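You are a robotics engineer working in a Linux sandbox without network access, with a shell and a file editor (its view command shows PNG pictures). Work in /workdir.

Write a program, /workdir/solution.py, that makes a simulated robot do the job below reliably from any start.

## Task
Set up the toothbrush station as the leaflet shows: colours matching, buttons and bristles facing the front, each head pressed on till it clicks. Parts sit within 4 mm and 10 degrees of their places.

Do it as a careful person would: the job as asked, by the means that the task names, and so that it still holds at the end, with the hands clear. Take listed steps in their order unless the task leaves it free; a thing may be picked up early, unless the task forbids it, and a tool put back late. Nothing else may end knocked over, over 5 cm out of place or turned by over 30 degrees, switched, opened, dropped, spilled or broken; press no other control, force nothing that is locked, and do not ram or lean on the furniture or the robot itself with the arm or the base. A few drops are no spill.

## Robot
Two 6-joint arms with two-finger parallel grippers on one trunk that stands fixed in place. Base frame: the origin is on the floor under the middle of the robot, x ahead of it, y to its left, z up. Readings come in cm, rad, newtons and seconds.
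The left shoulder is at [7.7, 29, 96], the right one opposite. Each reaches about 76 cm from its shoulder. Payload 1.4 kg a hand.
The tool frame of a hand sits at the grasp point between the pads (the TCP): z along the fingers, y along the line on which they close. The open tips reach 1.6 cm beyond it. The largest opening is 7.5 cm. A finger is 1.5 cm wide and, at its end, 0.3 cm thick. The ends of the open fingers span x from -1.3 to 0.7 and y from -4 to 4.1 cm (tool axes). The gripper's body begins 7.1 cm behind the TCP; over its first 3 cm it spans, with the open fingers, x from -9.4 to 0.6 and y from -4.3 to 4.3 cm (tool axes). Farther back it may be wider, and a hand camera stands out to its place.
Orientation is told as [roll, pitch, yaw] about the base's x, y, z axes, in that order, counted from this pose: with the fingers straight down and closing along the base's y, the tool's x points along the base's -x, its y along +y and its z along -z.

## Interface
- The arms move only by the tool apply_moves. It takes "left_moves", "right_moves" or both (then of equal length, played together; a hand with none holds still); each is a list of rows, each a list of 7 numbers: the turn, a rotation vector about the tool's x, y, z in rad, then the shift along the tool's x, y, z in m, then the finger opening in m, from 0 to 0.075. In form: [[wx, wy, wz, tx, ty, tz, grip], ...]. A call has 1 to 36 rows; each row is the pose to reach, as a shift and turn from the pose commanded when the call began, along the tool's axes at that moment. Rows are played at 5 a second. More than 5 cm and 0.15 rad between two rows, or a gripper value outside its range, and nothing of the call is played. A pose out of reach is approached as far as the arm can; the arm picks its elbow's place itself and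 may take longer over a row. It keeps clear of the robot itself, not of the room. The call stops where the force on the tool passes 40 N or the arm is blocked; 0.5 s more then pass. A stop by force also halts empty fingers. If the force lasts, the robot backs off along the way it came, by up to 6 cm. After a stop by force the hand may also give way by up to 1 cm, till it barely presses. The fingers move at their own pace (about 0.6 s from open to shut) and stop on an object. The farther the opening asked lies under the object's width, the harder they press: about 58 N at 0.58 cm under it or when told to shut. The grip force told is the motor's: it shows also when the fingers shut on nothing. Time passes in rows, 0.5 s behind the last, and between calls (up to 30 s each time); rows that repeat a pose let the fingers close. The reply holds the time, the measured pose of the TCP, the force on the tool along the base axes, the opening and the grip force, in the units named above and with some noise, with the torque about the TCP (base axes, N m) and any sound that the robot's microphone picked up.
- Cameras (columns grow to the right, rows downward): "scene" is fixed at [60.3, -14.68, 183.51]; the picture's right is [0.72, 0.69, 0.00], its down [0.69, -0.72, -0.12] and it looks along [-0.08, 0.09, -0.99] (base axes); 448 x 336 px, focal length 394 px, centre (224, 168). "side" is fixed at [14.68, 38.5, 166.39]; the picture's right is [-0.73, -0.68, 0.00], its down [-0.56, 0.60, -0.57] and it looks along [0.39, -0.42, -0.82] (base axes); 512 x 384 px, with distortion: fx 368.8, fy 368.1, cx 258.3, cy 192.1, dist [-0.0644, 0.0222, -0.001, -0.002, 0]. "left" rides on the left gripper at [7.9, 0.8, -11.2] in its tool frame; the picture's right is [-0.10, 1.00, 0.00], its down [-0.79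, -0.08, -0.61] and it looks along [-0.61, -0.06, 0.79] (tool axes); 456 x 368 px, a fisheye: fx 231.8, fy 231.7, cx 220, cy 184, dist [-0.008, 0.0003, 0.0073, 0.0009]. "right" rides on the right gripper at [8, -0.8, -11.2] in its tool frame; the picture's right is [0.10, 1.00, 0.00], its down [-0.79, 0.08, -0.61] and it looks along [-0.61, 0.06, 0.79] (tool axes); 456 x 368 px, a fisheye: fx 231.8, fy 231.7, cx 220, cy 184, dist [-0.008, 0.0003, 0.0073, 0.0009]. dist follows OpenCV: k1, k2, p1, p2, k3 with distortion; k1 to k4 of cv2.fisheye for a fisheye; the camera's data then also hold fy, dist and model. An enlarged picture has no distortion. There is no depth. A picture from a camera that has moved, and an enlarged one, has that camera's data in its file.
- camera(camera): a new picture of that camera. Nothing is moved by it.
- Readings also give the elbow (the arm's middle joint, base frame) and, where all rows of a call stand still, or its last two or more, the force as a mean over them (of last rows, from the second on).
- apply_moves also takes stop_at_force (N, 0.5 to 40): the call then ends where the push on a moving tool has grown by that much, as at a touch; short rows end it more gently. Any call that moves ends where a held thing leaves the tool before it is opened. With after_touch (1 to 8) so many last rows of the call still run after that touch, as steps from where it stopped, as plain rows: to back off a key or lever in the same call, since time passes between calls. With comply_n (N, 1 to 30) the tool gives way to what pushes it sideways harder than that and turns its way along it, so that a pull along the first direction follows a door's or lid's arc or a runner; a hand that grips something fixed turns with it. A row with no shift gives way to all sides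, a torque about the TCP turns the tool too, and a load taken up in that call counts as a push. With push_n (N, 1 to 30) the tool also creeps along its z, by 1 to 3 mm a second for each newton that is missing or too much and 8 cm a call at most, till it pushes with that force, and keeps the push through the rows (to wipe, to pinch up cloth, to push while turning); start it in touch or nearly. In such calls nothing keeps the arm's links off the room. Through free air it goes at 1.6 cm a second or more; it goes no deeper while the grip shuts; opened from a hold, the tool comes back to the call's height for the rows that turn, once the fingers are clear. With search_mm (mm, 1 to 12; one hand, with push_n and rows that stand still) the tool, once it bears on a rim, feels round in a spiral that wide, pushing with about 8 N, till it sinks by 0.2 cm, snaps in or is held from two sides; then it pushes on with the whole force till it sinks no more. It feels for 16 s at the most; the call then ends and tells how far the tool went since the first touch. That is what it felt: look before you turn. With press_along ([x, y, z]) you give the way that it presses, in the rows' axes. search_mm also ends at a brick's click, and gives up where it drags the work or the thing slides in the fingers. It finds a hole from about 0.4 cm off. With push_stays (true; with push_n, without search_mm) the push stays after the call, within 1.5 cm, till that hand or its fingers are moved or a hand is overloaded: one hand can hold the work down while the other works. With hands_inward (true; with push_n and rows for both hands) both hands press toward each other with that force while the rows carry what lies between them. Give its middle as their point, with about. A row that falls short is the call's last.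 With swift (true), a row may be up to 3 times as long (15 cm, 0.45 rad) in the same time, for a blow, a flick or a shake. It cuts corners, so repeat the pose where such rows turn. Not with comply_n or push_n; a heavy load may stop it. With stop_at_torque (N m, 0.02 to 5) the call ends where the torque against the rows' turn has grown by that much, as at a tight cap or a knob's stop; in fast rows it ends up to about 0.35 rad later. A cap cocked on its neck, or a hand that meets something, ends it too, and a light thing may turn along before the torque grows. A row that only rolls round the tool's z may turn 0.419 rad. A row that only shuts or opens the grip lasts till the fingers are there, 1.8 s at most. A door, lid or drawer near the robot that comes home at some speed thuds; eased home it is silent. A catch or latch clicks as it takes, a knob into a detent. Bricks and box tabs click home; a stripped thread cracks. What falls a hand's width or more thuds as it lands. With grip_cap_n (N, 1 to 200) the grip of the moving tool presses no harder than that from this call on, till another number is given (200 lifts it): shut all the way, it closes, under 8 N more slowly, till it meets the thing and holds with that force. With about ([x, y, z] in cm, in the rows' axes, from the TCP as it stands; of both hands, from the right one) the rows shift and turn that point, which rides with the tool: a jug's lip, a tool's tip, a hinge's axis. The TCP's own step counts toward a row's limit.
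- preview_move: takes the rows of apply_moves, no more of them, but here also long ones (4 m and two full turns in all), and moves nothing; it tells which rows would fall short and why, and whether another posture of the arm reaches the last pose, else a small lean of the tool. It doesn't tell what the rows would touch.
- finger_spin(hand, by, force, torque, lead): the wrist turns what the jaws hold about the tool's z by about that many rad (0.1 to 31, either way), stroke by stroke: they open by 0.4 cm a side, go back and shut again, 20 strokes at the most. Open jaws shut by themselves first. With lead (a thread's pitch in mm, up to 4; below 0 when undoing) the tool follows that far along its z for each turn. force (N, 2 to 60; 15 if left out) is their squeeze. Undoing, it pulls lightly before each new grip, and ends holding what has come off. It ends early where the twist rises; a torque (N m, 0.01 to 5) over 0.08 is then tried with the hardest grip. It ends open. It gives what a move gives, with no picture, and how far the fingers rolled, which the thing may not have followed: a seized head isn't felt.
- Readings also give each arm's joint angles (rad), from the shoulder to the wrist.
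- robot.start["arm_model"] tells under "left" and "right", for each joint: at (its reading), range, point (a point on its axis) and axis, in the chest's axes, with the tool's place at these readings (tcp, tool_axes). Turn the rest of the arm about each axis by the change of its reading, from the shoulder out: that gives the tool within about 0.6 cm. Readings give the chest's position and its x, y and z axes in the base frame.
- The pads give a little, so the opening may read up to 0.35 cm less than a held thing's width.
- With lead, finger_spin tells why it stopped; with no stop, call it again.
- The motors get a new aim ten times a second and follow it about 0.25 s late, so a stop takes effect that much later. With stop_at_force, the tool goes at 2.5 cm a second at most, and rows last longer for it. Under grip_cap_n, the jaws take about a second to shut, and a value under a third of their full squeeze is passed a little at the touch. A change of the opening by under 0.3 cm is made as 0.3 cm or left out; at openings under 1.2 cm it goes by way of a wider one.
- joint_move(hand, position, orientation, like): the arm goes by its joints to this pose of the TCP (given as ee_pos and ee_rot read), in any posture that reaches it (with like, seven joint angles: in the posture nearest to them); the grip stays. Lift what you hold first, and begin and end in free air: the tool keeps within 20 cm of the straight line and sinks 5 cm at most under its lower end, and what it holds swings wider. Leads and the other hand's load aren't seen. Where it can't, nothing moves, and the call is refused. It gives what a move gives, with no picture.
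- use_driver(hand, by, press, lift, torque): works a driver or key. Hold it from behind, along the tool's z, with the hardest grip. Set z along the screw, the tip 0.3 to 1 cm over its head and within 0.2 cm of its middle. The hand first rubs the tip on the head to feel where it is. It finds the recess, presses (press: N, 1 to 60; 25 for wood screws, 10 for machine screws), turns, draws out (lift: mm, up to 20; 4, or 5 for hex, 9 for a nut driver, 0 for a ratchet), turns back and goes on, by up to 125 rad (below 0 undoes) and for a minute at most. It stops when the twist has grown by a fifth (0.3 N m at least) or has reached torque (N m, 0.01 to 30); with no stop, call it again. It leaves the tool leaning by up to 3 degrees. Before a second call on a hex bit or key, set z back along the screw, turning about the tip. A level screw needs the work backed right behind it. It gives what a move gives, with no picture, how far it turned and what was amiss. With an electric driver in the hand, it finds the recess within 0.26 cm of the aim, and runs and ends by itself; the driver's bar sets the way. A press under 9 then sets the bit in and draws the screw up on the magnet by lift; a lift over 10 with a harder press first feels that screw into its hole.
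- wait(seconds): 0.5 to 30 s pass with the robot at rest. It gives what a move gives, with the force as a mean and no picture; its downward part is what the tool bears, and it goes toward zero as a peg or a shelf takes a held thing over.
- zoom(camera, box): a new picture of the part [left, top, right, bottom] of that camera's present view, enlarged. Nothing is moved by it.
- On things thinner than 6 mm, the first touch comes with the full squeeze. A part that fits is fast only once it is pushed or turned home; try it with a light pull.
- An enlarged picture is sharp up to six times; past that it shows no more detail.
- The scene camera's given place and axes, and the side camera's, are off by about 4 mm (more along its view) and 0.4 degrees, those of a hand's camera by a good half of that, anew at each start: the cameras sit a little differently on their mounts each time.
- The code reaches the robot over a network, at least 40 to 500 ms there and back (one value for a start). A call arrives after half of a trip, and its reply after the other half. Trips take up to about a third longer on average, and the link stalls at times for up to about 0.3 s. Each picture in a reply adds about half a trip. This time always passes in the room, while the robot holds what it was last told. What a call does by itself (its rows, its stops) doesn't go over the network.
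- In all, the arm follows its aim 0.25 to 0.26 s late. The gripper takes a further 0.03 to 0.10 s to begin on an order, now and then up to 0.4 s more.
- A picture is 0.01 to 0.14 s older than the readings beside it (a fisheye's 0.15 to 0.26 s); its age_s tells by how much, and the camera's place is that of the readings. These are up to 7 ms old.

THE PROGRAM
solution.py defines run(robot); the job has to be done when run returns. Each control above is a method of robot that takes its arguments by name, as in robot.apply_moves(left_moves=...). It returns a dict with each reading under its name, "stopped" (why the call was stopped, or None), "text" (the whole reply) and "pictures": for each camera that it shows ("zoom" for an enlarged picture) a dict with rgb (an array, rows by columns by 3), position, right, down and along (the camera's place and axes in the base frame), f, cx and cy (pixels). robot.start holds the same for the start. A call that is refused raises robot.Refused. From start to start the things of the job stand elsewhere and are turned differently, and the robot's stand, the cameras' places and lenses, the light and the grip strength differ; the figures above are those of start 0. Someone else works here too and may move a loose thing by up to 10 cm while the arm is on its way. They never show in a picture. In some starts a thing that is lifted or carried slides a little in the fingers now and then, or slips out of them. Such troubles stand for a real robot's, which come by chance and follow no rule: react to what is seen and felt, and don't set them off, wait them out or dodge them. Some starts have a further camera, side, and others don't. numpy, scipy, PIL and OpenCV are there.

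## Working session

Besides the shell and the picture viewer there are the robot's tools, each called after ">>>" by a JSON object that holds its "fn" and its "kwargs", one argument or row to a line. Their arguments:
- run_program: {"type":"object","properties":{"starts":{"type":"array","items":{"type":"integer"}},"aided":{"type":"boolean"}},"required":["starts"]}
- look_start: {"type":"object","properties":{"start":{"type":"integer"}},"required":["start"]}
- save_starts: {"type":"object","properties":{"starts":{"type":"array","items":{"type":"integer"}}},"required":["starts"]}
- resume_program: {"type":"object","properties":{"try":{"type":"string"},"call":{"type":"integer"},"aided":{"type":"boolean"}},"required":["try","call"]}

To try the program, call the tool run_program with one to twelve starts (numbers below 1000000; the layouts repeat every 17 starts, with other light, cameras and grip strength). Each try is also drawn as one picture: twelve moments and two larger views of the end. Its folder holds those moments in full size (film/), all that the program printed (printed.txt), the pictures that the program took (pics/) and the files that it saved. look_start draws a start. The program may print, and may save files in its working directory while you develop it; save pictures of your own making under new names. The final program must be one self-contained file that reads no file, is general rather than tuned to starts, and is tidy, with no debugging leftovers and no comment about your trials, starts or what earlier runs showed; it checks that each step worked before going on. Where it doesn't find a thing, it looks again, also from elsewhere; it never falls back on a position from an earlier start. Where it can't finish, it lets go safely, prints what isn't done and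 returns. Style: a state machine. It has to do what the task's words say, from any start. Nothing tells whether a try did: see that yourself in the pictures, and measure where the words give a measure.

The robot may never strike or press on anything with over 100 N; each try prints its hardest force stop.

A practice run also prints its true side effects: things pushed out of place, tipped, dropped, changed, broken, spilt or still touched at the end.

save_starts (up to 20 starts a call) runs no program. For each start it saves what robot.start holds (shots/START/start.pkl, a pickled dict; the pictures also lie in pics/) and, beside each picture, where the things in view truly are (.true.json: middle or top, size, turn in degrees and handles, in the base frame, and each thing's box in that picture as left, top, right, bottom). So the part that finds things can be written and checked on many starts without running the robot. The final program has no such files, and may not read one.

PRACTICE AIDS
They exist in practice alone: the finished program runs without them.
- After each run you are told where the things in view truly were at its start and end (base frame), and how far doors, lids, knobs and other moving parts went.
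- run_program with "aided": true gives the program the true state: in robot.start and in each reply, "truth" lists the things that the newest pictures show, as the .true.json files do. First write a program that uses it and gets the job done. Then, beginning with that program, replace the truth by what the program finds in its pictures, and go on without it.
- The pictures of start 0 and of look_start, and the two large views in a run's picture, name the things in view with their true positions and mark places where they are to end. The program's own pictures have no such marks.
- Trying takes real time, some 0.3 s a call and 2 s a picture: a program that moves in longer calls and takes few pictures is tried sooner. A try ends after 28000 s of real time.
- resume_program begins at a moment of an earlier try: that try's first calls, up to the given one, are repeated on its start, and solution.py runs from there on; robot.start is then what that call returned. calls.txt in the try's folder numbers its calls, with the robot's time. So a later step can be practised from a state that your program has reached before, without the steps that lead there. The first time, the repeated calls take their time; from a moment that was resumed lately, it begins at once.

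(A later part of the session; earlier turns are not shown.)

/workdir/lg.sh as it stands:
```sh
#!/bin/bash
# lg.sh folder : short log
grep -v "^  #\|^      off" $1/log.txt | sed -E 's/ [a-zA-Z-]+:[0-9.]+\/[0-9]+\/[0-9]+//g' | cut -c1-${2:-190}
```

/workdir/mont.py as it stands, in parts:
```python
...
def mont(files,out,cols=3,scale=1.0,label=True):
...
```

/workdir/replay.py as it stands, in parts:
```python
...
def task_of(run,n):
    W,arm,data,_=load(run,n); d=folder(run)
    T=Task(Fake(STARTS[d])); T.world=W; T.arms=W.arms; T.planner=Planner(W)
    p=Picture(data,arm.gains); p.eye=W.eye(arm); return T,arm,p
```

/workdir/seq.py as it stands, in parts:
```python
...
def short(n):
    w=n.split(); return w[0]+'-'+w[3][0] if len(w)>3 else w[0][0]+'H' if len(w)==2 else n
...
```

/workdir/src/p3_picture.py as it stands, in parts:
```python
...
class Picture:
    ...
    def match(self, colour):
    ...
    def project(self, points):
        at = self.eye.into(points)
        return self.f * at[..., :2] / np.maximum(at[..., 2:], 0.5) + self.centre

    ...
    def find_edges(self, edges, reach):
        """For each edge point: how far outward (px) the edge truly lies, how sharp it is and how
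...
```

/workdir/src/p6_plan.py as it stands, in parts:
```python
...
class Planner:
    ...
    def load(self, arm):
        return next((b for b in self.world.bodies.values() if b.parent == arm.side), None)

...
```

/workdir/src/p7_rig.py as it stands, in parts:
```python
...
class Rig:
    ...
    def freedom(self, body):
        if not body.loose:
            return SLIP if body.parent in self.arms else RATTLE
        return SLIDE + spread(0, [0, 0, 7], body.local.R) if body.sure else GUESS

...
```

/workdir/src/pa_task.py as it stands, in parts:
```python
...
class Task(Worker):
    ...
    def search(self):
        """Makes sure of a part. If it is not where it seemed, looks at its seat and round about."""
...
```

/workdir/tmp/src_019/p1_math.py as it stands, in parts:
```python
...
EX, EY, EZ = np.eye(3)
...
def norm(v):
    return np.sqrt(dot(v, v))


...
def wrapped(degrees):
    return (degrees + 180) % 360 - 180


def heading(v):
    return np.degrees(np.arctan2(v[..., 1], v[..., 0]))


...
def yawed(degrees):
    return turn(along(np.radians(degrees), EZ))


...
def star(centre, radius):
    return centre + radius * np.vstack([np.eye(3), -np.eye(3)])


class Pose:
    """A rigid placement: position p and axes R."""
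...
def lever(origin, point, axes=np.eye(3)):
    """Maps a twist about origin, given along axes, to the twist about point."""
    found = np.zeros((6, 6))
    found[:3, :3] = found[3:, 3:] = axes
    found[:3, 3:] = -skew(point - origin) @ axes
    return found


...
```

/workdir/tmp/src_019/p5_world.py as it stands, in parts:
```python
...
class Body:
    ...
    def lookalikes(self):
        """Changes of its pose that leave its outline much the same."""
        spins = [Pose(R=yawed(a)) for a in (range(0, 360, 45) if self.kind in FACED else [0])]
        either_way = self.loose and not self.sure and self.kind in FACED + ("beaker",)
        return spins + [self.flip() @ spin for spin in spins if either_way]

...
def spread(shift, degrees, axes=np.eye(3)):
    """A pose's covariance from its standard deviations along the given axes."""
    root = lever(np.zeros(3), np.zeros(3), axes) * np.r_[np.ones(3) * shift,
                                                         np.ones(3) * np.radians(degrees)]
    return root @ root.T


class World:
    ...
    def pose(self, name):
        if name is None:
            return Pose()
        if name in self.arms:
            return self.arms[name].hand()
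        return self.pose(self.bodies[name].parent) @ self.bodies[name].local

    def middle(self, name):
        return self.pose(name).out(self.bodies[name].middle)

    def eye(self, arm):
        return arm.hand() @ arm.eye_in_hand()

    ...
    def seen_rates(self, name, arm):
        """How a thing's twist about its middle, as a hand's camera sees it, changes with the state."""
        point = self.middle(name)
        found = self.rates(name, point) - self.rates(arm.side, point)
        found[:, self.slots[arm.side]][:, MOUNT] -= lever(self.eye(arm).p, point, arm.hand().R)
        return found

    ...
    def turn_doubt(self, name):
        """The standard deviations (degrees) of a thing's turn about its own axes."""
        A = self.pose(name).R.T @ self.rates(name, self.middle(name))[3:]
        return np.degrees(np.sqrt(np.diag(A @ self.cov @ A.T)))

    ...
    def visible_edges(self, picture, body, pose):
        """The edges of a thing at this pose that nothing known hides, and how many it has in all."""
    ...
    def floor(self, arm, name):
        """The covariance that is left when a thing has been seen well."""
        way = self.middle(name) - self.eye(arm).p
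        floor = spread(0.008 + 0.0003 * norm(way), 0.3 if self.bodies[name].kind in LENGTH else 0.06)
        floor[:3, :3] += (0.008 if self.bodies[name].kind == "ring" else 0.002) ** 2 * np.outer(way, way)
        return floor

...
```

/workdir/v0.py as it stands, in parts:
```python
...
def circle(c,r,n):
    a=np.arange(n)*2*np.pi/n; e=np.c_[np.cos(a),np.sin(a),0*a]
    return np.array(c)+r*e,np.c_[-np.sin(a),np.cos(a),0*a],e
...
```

```bash
cd /workdir && cat lib.py seq.py mont.py r1.py | head -120; ./lg.sh runs/021_start12 220 | grep -n "v03[0-9]\|v04[0-2]" ; python3 mont.py tmp/m.png 3 0.8 runs/021_start12/v03{3,4,5}.jpg runs/020_start1/v05{7,8}.jpg runs/021_start11/v033.jpg
```

```text
import glob,pickle
for f in sorted(glob.glob('/workdir/src/p*.py')): exec(compile(open(f).read(),f,'exec'),globals())
np.set_printoptions(precision=2,suppress=True,linewidth=200)
from mont import mont
_mi=Match.__init__
def _m_init(s,middle=None,information=None,pull=None,edges=(),good=(),blended=(),whole=1,surprise=0.0):
    _mi(s,middle,information,pull,edges,good,blended,whole,surprise); k=np.logical_or(good,np.logical_not(blended))
    s.edges,s.good,s.surprise=(edges[k],good[k],surprise) if len(edges) else ((),(),0)
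Match.__init__=_m_init
def overlay(pic,matches,k=1.5):
    im=cv2.resize(np.uint8(np.clip(pic.rgb[:,:,::-1]*255,0,255)),None,fx=k,fy=k,interpolation=cv2.INTER_CUBIC)
    for m in matches:
        if len(m.edges)==0: continue
        for u,g in zip(m.px if hasattr(m,'px') else pic.project(m.edges.place),m.good):
            cv2.circle(im,tuple(np.round(((u+.5)*k-.5)*16).astype(int)),14,((0,255,0) if m.ok else (255,255,0)) if g else (0,0,255),-1,cv2.LINE_AA,4)
    return im
from replay import *
import sys,re
def short(n):
    w=n.split(); return w[0]+'-'+w[3][0] if len(w)>3 else w[0][0]+'H' if len(w)==2 else n
def seq(run,first_part,last,verbose=False):
    d=glob.glob('/workdir/runs/%03d_*'%run)[0]; load(run,1); T=Task(Fake(STARTS[d])); W=T.world
    stars={int(l[1:4]):re.findall(r'\*([\w-]+):',l) for l in open(d+'/log.txt') if re.match(r'v\d\d\d',l)}
    for n in range(1,last+1):
        V,a,data,_=load(run,n); arm=T.arms[a.side]
        for h,x in V.arms.items():
            W.arm_moved(T.arms[h],x.q-T.arms[h].q); T.arms[h].q,T.arms[h].opening=x.q,x.opening
        p=Picture(data,arm.gains); p.eye=W.eye(arm)
        if n<first_part: T.sight_station(arm,p); continue
        if n==first_part:
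            for b in V.parts():
                W.put(b,'table',W.pose('table').inverse()@W.pose('station')@V.pose('station').inverse()@V.pose(b.name),V.cov[V.slots[b.name],V.slots[b.name]])
        names=[b.name for b in W.parts() if short(b.name) in stars[n]]
        M=T.measure(arm,p,names)
        for k,m in zip(names,M):
            W.bodies[k].sure|=m.clear
            if verbose: print(n,short(k),'%.2f %.1f'%(m.quality,m.surprise),W.pose('station').into(W.middle(k)),'%.2f'%W.doubt(k,'station',W.middle(k)))
    return T
TRUE={'tH':(1,27.4,-1.2),'pH':(1,21.2,-1.2),'yH':(1,33.6,-1.2),'ring-t':(-5,-18.5,-1.7),'ring-y':(1,-18.5,-1.7),'ring-p':(7,-18.5,-1.7)}
def report(T):
    W=T.world
    for b in W.parts():
        p=W.pose('station').into(W.middle(b.name)); t=TRUE.get(short(b.name))
        if b.kind=='head': t=(round((p[0]-1)/6)*6+1,-25,0.6)
        if t: print('  ',short(b.name),10*(p-t),'%.1f'%(10*W.doubt(b.name,'station',W.middle(b.name))))
    for a in T.arms.values(): print(a.side,'mount',a.errors[MOUNT][:3],np.degrees(a.errors[MOUNT][3:]),'z',np.round(a.errors/ARM_SPREAD,1)[:18])
if __name__=='__main__':
    report(seq(*map(int,sys.argv[1:4]),True))
import sys,cv2,numpy as np,os
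def mont(files,out,cols=3,scale=1.0,label=True):
    ims=[cv2.imread(f) if isinstance(f,str) else f for f in files]
    h=max(i.shape[0] for i in ims);w=max(i.shape[1] for i in ims)
    T=[]
    for f,i in zip(files,ims):
        t=np.zeros((h,w,3),np.uint8);t[:i.shape[0],:i.shape[1]]=i
        t=cv2.resize(t,None,fx=scale,fy=scale,interpolation=cv2.INTER_CUBIC if scale>1 else cv2.INTER_AREA)
        if label and isinstance(f,str): cv2.putText(t,os.path.basename(f)[:-4],(3,14),0,0.5,(0,0,255),1)
        T.append(t)
    while len(T)%cols:T.append(T[0]*0)
    cv2.imwrite(out,np.vstack([np.hstack(T[r:r+cols]) for r in range(0,len(T),cols)]))
if __name__=='__main__':
    mont(sys.argv[4:],sys.argv[1],int(sys.argv[2]),float(sys.argv[3]))
from seq import *
run=int(sys.argv[1]); ims=[]; d=glob.glob('/workdir/runs/%03d_*'%run)[0]
stars={int(l[1:4]):re.findall(r'\*([\w-]+):',l) for l in open(d+'/log.txt') if re.match(r'v\d\d\d',l)}
_wm=World.measure
def _measure(self,picture,arm,name,*a,**k):
    e=self.eye(arm); c=self.middle(name); m=_wm(self,picture,arm,name,*a,**k); e2=picture.eye; picture.eye=e
    if len(m.edges): m.px=picture.project(m.edges.place); M[name]=m; m.d=10*(self.middle(name)-c)
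    picture.eye=e2; return m
World.measure=_measure
for n in map(int,sys.argv[2:]):
    T,arm,p=task_of(run,n); M={}; names=[k for k in T.world.bodies if short(k) in stars.get(n,[])]
    T.measure(arm,p,names)
    print(n,' '.join('%s%s:%.2f/%.0f/%d%s'%('*'*(k in names),short(k),m.quality,m.surprise,len(m.edges),m.d if k in names else '') for k,m in M.items())); ims.append(overlay(p,M.values(),1.3))
mont(ims,'tmp/m.png',3)
57:v030 #71 r f1031 hand 0.07 0.06 *ring-y:1.00/1/59 ring-y d[-3.5  2.4 -1.7] T[-1  0  2] yaw -24/0 tilt 1/0
60:v031 #74 r f663 hand 0.08 0.22 *head-t:0.98/1/93 head-t d[-0.4 -0.6  0.3] T[2 1 0] yaw 8/4 tilt 2/0
61:v032 #77 r f682 hand 0.07 0.15 *head-t:0.98/2/119 head-t d[-0.2 -0.5  0.4] T[2 0 0] yaw 4/4 tilt 0/0
64:v033 #80 r f685 hand 0.10 0.18 *head-p:0.96/1/102 head-p d[-0.2  3.7  1.5] T[ 1  3 -2] yaw -10/-8 tilt 0/0
67:v034 #83 r f685 hand 0.04 0.05 *head-y:0.85/1/118 head-y d[-0.8  1.2  2.6] T[ 2 -1  1] yaw -166/10 tilt 1/0
68:v035 #86 r f729 hand 0.19 0.22 *head-y:0.79/3/126 head-y d[-0.1  0.4 -0.3] T[2 0 1] yaw -166/10 tilt 0/0
71:v036 #89 r f828 hand 0.11 0.03 *timer:1.00/3/51 timer d[-3.1  1.6 -6.3] T[ 1  0 -1] yaw -87/-1 tilt 91/90
74:v037 #92 r f593 hand 0.07 0.03 *beaker:0.86/2/113 beaker d[  5.7   1.8 -11. ] T[ 4 -1 -2] yaw -91/-1 tilt 87/89
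79:v038 #96 l f435 hand 0.11 0.17 *tH:0.98/2/220 tH d[ 0.1 -0.1 -0. ] T[-1  0  0] yaw -85/0 tilt 90/90
80:v039 #100 l f374 hand 0.12 0.07 *tH:0.86/2/153 tH d[ 0.  0. -0.] T[-1  0  0] yaw -85/0 tilt 90/90
81:v040 #107 l f399 hand 0.11 0.07 *tH:0.93/2/106 tH d[0.7 0.6 0.2] T[0 0 1] yaw -76/0 tilt 90/90
85:v041 #111 l f312 hand 0.27 0.36 *station:0.95/3/64 *tH:0.94/1/109 tH d[ 0.1 -1.9 -3.6] T[0 0 0] yaw -0/-1 tilt 1/1
86:v042 #112 r f504 hand 0.07 0.06 *station:1.00/1/122 *tH:0.96/0/51 tH d[-0.2  0.  -0. ] T[0 0 0] yaw -0/-1 tilt 1/1
```

View /workdir/tmp/m.png

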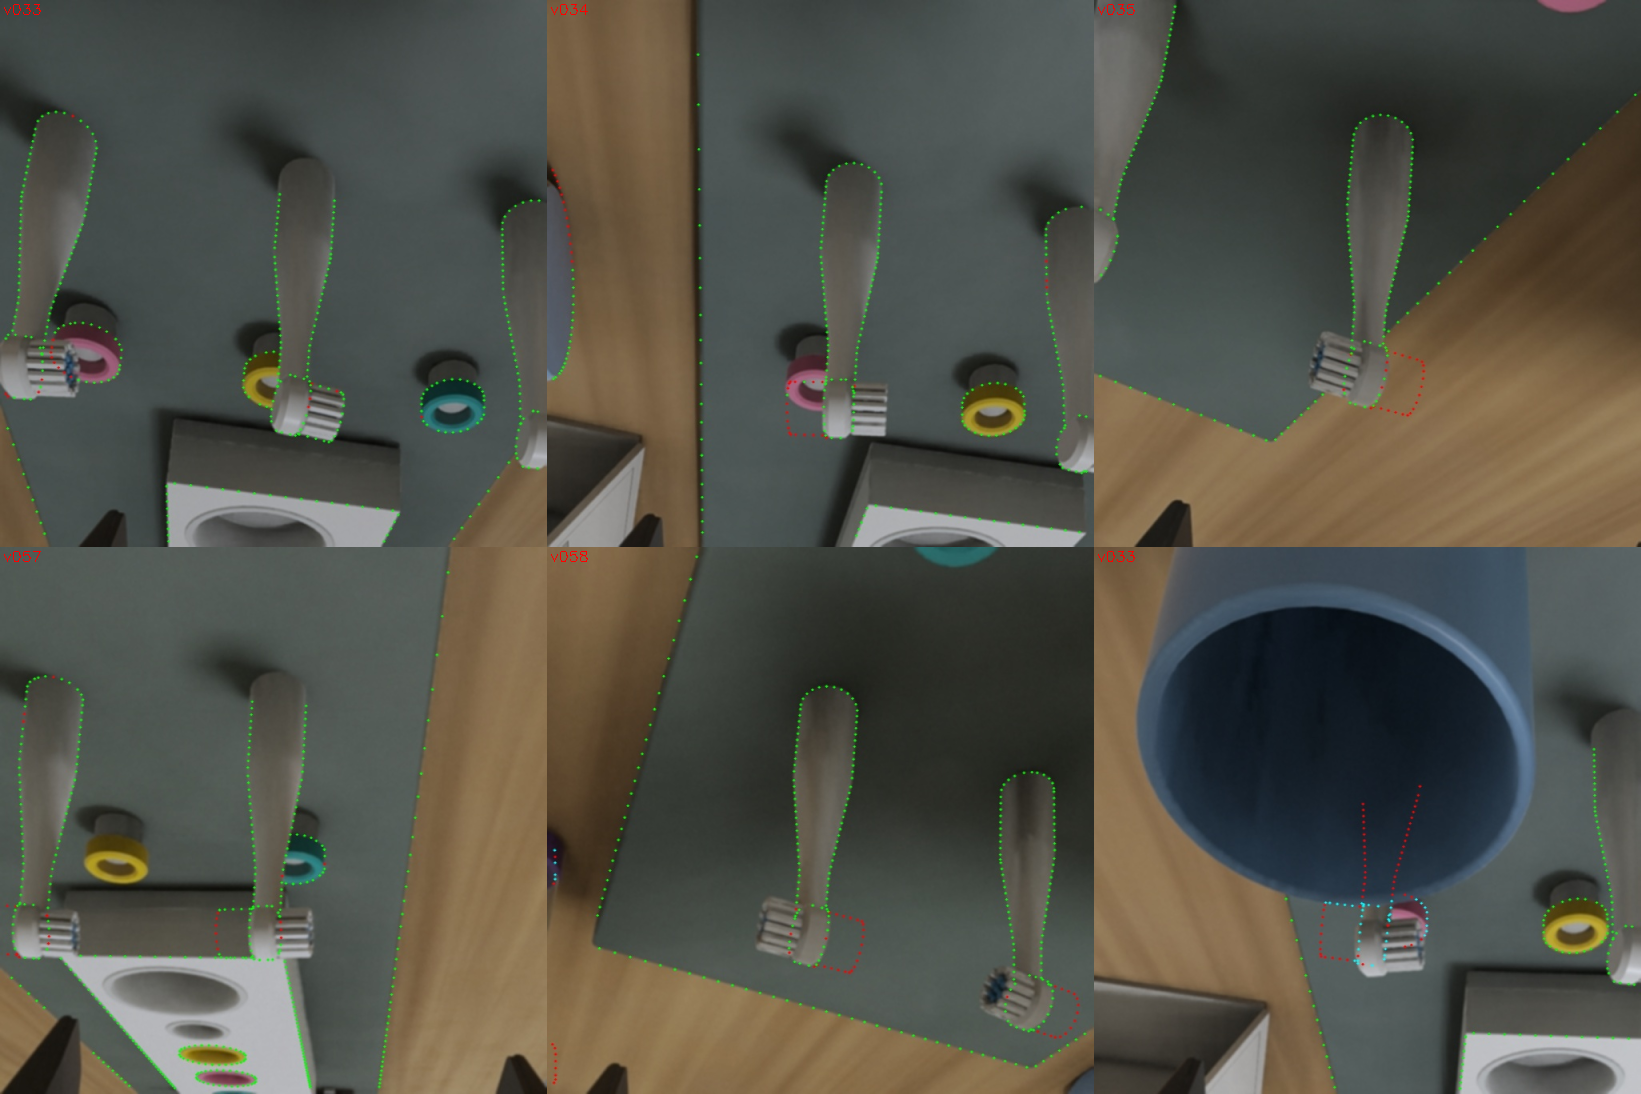

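```bash
cd /workdir && cat > h1.py <<'EOF'
from seq import *
run=sys.argv[1]; n=int(sys.argv[2])
T,arm,p=task_of(run,n); W=T.world; name=[k for k in W.bodies if short(k)==sys.argv[3]][0]; b=W.bodies[name]
print('sure',b.sure,W.turn_doubt(name),heading(W.pose(name).R[:,0]))
A=W.seen_rates(name,arm); prior=A@W.cov@A.T+W.floor(arm,name); pose=W.pose(name); jump=T.freedom(b)
axes=lever(pose.p,pose.p,W.pose(b.parent).R)
for ch in b.lookalikes()[:8]:
    for k in range(2):
        m=W.match(p,b,pose@ch,prior+axes@jump@axes.T)
        print('%5.0f -> %5.0f q%.2f merit %d count %d surprise %.1f'%(heading((pose@ch).R[:,0]),heading(m.middle.R[:,0]),m.quality,m.merit,m.count,m.surprise))
EOF
python3 h1.py 21:12 34 head-y; python3 h1.py 20:1 57 head-y;  ./lg.sh runs/020_start1 220 | grep  "v05[5-9]"
```

```text
sure False [ 3.    3.   60.07] -172.32182225601312
 -172 ->  -166 q0.84 merit 80 count 118 surprise 0.6
 -172 ->  -166 q0.84 merit 80 count 118 surprise 0.6
 -127 ->  -122 q0.74 merit 55 count 113 surprise 0.7
 -127 ->  -122 q0.76 merit 60 count 116 surprise 0.7
  -82 ->   -64 q0.84 merit 79 count 115 surprise 1.1
  -82 ->   -64 q0.85 merit 80 count 114 surprise 1.1
  -37 ->    -1 q0.84 merit 71 count 103 surprise 1.7
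  -37 ->   -43 q0.84 merit 75 count 109 surprise 0.6
    8 ->    14 q0.94 merit 82 count 94 surprise 0.6
    8 ->    14 q0.94 merit 82 count 94 surprise 0.6
   53 ->    47 q0.71 merit 51 count 121 surprise 0.7
   53 ->    46 q0.72 merit 53 count 121 surprise 0.6
   98 ->   132 q0.69 merit 47 count 121 surprise 1.6
   98 ->   132 q0.70 merit 49 count 123 surprise 1.6
  143 ->   133 q0.68 merit 44 count 120 surprise 0.7
  143 ->   134 q0.65 merit 35 count 119 surprise 0.8
sure False [ 3.    3.   60.07] 144.4865882447532
v055 #97 l f429 hand 0.03 0.15 *station:0.93/4/44 
v056 #99 l f384 hand 0.19 0.36 *yH:0.95/3/176 yH d[ 0.9 -2.3  5.7] T[-1  0  0] yaw -98/0 tilt 91/90
v057 #102 r f714 hand 0.15 0.69 *head-t:0.90/1/104 head-t d[ 1.3  3.5 -1.3] T[ 2  4 -1] yaw -174/4 tilt 2/0
v058 #104 r f727 hand 0.09 0.47 *head-t:0.79/2/120 head-t d[-0.4 -3.7  1.4] T[2 1 0] yaw -175/4 tilt 1/0
v059 #106 r f711 hand 0.16 0.37 *head-p:0.95/1/125 head-p d[ 1.9 -0.1  1.2] T[2 0 0] yaw -10/-8 tilt 1/0Traceback (most recent call last):
  File "/workdir/h1.py", line 10, in <module>
    print('%5.0f -> %5.0f q%.2f merit %d count %d surprise %.1f'%(heading((pose@ch).R[:,0]),heading(m.middle.R[:,0]),m.quality,m.merit,m.count,m.surprise))
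                                                                                                    ^^^^^^^^^^
AttributeError: 'NoneType' object has no attribute 'R'
```

```bash
cd /workdir && cat > h2.py <<'EOF'
from seq import *
import time
out=[]
for d in sorted(glob.glob('runs/02[01]_start*')):
    run=d[5:8].lstrip('0')+':'+d.split('start')[1]
    state=''
    for l in open(d+'/log.txt'):
        if l.startswith('=='): state=l.split()[1]
        m=re.match(r'v(\d\d\d) ',l)
        if not m: continue
        t=re.search(r' (head-\w) d\[[^\]]*\] T\[[^\]]*\] yaw (-?\d+)/(-?\d+) tilt (\d+)/(\d+)',l)
        if not t or int(t[5])>15: continue
        n=int(m[1]); T,arm,p=task_of(run,n); W=T.world; name=[k for k in W.bodies if short(k)==t[1]][0]; b=W.bodies[name]
        A=W.seen_rates(name,arm); prior=A@W.cov@A.T+W.floor(arm,name); pose=W.pose(name); jump=T.freedom(b)
        axes=lever(pose.p,pose.p,W.pose(b.parent).R); res=[]
        t0=time.time()
        for ch in b.lookalikes()[:8]:
            mm=W.match(p,b,pose@ch,prior+axes@jump@axes.T)
            if mm.middle is not None:
                fitted=round(mm.quality*mm.count); res.append((wrapped(heading(W.pose('station').R.T@mm.middle.R[:,0])-int(t[3])),fitted,mm.count-fitted))
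        out.append((run,n,state,t[1],b.parent,res)); 
pickle.dump(out,open('tmp/h2.pkl','wb')); print(len(out),time.time()-t0)
EOF
time python3 h2.py
cat > h3.py <<'EOF'
import pickle,numpy as np
out=pickle.load(open('tmp/h2.pkl','rb'))
for st in ('SEARCH','FETCH','ALIGN','RELEASE','REVIEW'):
  for w in (1,2,3,4):
    L=[]
    for run,n,state,name,par,res in out:
        if state!=st: continue
        a=[f-w*m for y,f,m in res if abs(y)<20]; b=[f-w*m for y,f,m in res if abs(y)>=30]
        if a and b: L.append(max(a)-max(b))
    print(st,w,len(L),np.percentile(L,[0,3,10,25,50,75]).round())
EOF
python3 h3.py
```

```text
249 1.0079126358032227
SEARCH 1 44 [-28. -17.  -5.  15.  24.  29.]
SEARCH 2 44 [-55. -32.  -1.  28.  37.  44.]
SEARCH 3 44 [-82. -48.   4.  36.  46.  58.]
SEARCH 4 44 [-109.  -65.    8.   43.   57.   72.]
FETCH 1 65 [-33. -17. -14.  -8.   5.  15.]
FETCH 2 65 [-56. -30. -24. -13.   2.  15.]
FETCH 3 65 [-79. -43. -34. -21.   0.  16.]
FETCH 4 65 [-102.  -56.  -46.  -30.   -3.   13.]
ALIGN 1 74 [-32. -16.  -9.  -4.   0.   5.]
ALIGN 2 74 [-48. -20. -12.  -6.  -1.   3.]
ALIGN 3 74 [-64. -27. -15.  -8.  -2.   3.]
ALIGN 4 74 [-80. -33. -20. -10.  -2.   2.]
RELEASE 1 42 [-10.  -7.  -1.   6.  15.  29.]
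RELEASE 2 42 [-23. -12.  -1.   6.  24.  41.]
RELEASE 3 42 [-39. -19.  -1.   2.  30.  50.]
RELEASE 4 42 [-55. -26.  -5.  -1.  35.  62.]
REVIEW 1 21 [13. 15. 18. 24. 27. 32.]
REVIEW 2 21 [15. 16. 20. 27. 33. 40.]
REVIEW 3 21 [16. 17. 24. 29. 40. 48.]
REVIEW 4 21 [15. 17. 28. 31. 45. 56.]
real	4m30.177s
user	7m36.366s
sys	0m1.743s
```

```bash
cd /workdir && cat > h3.py <<'EOF'
import pickle,numpy as np,sys
out=pickle.load(open('tmp/h2.pkl','rb'))
for run,n,state,name,par,res in out:
    if state!=sys.argv[1]: continue
    w=3
    a=[(f-w*m,round(y),f,m) for y,f,m in res if abs(y)<20]; b=[(f-w*m,round(y),f,m) for y,f,m in res if abs(y)>=30]
    if not(a and b) or max(a)[0]-max(b)[0]<int(sys.argv[2]): print(run,n,name,par,a and max(a),b and max(b))
EOF
python3 h3.py SEARCH 30; echo; python3 h3.py FETCH -25; echo; python3 h3.py RELEASE 0;  python3 h3.py REVIEW 20
```

```text
20:1 57 head-t table (52, -9, 82, 10) (51, -178, 99, 16)
21:1 32 head-t table (73, 0, 100, 9) (62, -177, 92, 10)
21:11 31 head-t table (96, 0, 111, 5) (74, -161, 101, 9)
21:11 33 head-y table (-174, 2, 30, 68) (-137, -90, 31, 56)
21:11 171 head-t teal handle (-161, -12, 46, 69) (-79, 180, 47, 42)
21:11 173 head-t teal handle (-202, 0, 2, 68) (-149, 90, 1, 50)
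21:12 33 head-p table (98, -2, 101, 1) (76, -172, 91, 5)
21:12 34 head-y table (66, 3, 87, 7) (71, -56, 101, 10)
21:7 33 head-p table (84, 1, 105, 7) (61, -176, 94, 11)

20:6 109 head-t table (78, 4, 132, 18) (116, 167, 137, 7)
20:6 119 head-p table (89, 0, 125, 12) (119, 171, 134, 5)
20:6 130 head-y right (15, -3, 42, 9) (48, 45, 48, 0)
20:8 115 head-p table (32, 10, 104, 24) (75, 179, 114, 13)
21:1 111 head-t table (18, 12, 114, 32) (97, 174, 124, 9)
21:11 142 head-p table (95, 1, 137, 14) (122, 174, 137, 5)
21:3 89 head-y left (29, -1, 62, 11) (59, -50, 59, 0)
21:3 98 head-p table (83, 3, 149, 22) (125, -180, 149, 8)
21:3 99 head-p left (27, -5, 66, 13) (59, -47, 62, 1)
21:3 108 head-t table (40, 0, 106, 22) (75, 166, 108, 11)
21:7 98 head-t table (27, -1, 78, 17) (70, 125, 82, 4)
21:7 109 head-p table (101, 3, 155, 18) (135, -174, 153, 6)

20:6 125 head-p pink handle (114, -1, 177, 21) (116, 149, 161, 15)
20:8 127 head-y yellow handle (103, 2, 172, 23) (116, 179, 161, 15)
21:1 117 head-t teal handle (77, -5, 164, 29) (116, 167, 155, 13)
21:3 95 head-y yellow handle (93, -1, 93, 0) (94, 44, 94, 0)
21:3 104 head-p pink handle (62, 0, 143, 27) (83, 169, 143, 20)
21:7 125 head-y yellow handle (102, 10, 102, 0) (103, 37, 103, 0)
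21:7 141 head-t teal handle (101, 5, 110, 3) (102, -47, 111, 3)
20:6 163 head-t teal handle (89, 0, 119, 10) (73, -177, 100, 9)
20:6 164 head-p pink handle (102, 0, 123, 7) (85, 177, 112, 9)
```

```bash
cd /workdir && cat > h4.py <<'EOF'
# h4.py run:n:name ... true and flipped overlays
from seq import *
ims=[]
for a in sys.argv[1:]:
    run,n,nm=a.split(','); T,arm,p=task_of(run,int(n)); W=T.world; name=[k for k in W.bodies if short(k)==nm][0]; b=W.bodies[name]
    pose=W.pose(name)
    if abs(heading(pose.R[:,0]))>90: pose=pose@Pose(R=yawed(180))
    for ch in (0,180):
        m=W.match(p,b,pose@Pose(R=yawed(ch)),spread(0.3,[2,2,8]))
        e,_=W.visible_edges(p,b,m.middle@Pose(-b.middle)); off,sharp,fits,bl,rate=p.find_edges(e,2)
        top=(m.middle@Pose(-b.middle)).out(star(np.array([0,0,6.4]),1.7)); px=p.project(e.place); t=p.project(top)
        lo=np.maximum(t.min(0),0).astype(int); hi=np.minimum(t.max(0),p.size).astype(int); k=390/max(hi-lo)
        im=cv2.resize(np.uint8(np.clip(p.rgb[lo[1]:hi[1],lo[0]:hi[0],::-1]**.8*255,0,255)),None,fx=k,fy=k,interpolation=cv2.INTER_CUBIC)
        for u,o,s,f,x in zip(px,off,sharp,fits,bl): cv2.circle(im,tuple(np.round(((u-lo+.5)*k-.5)*16).astype(int)),36,(0,255,0) if s*f>.3 and abs(o)<1.3 else (255,0,0) if x else (0,255,255) if abs(o)<1.3 else (0,0,255),-1,cv2.LINE_AA,4)
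        cv2.putText(im,'%s %d %.2f'%(a,ch,m.quality),(3,14),0,0.5,(0,0,255),1); ims.append(im)
mont(ims,'tmp/m.png',4)
EOF
python3 h4.py 20:6,109,head-t 21:3,98,head-p 21:12,33,head-p 21:1,32,head-t 21:12,34,head-y 21:1,117,head-t
```

```text
(no output)
```

View /workdir/tmp/m.png

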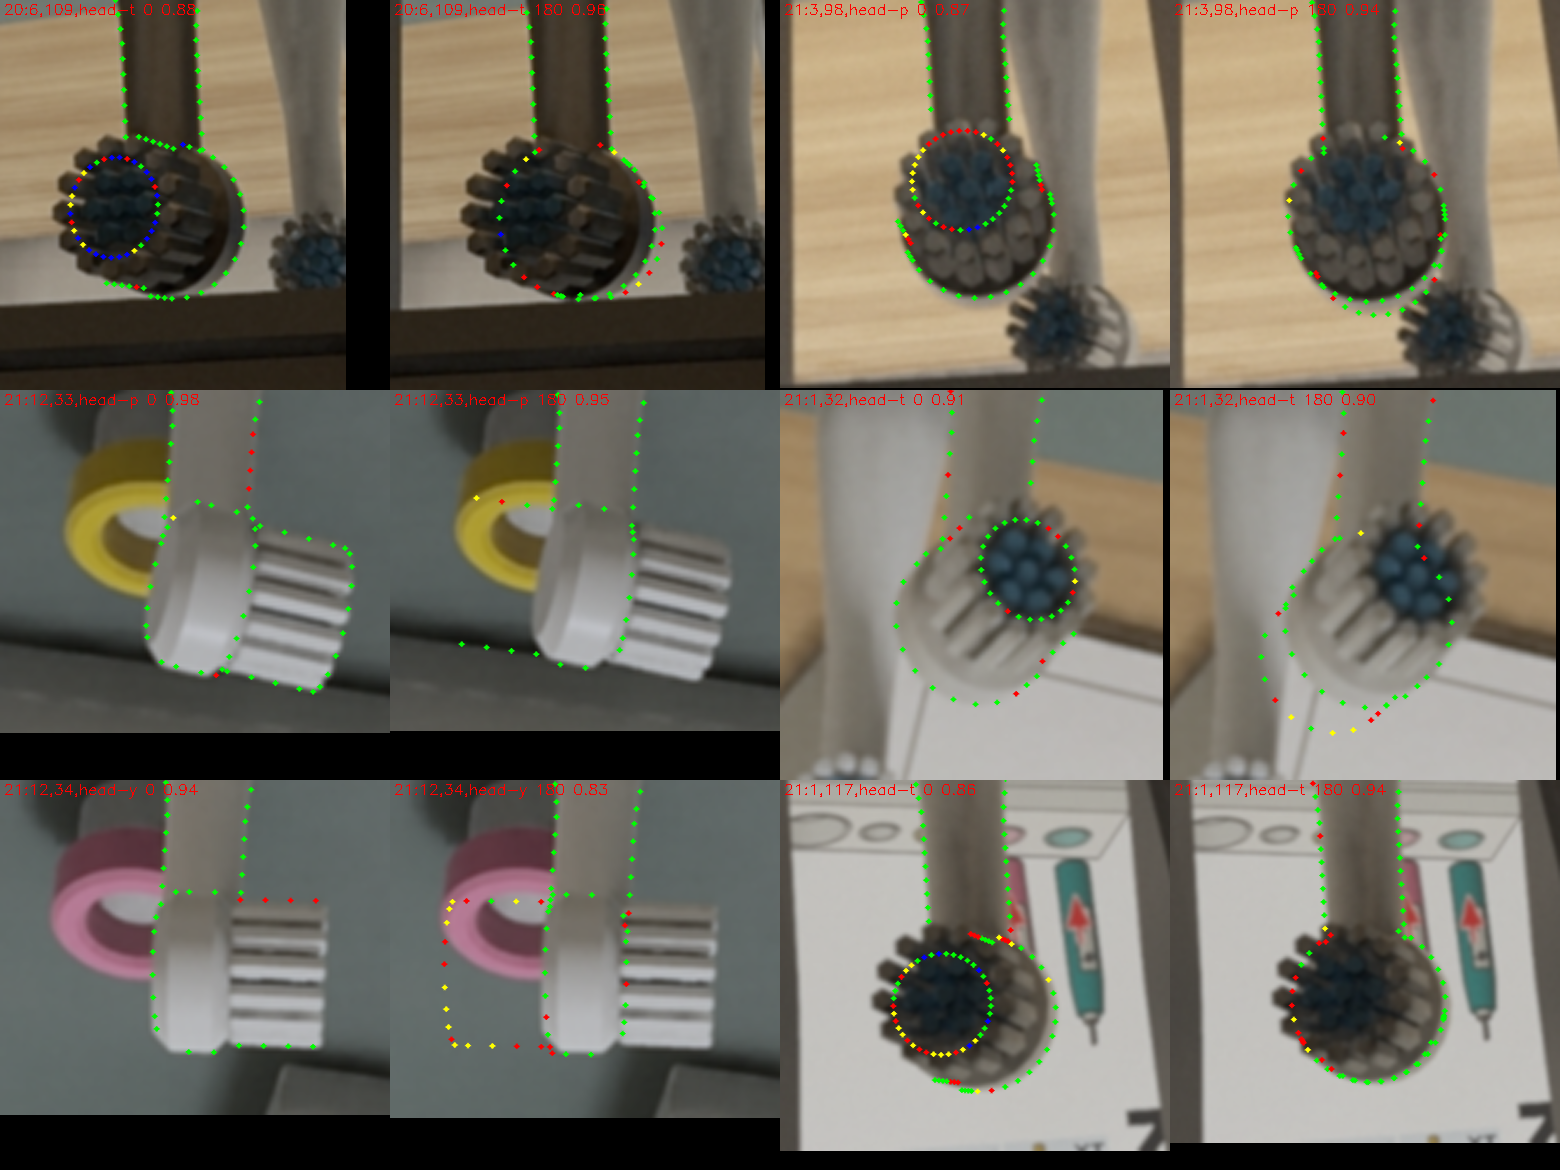

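```bash
cd /workdir && cat > h5.py <<'EOF'
from seq import *
out=pickle.load(open('tmp/h2.pkl','rb')); ims=[]
L=[o for o in out if o[2] in sys.argv[1].split(',')]
def rough(p):
    v=np.log(p.rgb.mean(2)+0.05)
    d=cv2.GaussianBlur(abs(v-cv2.GaussianBlur(v,(0,0),1.5)),(0,0),2.0)
    return d
for run,n,state,nm,par,res in L[::int(sys.argv[2])][:24]:
    T,arm,p=task_of(run,n); W=T.world; name=[k for k in W.bodies if short(k)==nm][0]
    c=p.project(W.pose(name).out(6.5*EZ)).astype(int); r=int(2.2*p.f/norm(p.eye.p-W.pose(name).out(6.5*EZ)))
    cut=lambda a: cv2.resize(cv2.getRectSubPix(np.float32(a),(2*r,2*r),tuple(map(float,c))),(195,195),interpolation=cv2.INTER_CUBIC)
    d=rough(p)
    ims.append(np.uint8(np.clip(cut(p.rgb[:,:,::-1])*255,0,255))); im=cv2.applyColorMap(np.uint8(np.clip(cut(d)/0.06*255,0,255)),cv2.COLORMAP_JET)
    cv2.putText(im,'%s %d m%.3f'%(run,n,np.median(d)),(3,14),0,0.45,(255,255,255),1); ims.append(im)
mont(ims,'tmp/m.png',8)
EOF
python3 h5.py SEARCH,REVIEW 3
```

```text
(no output)
```

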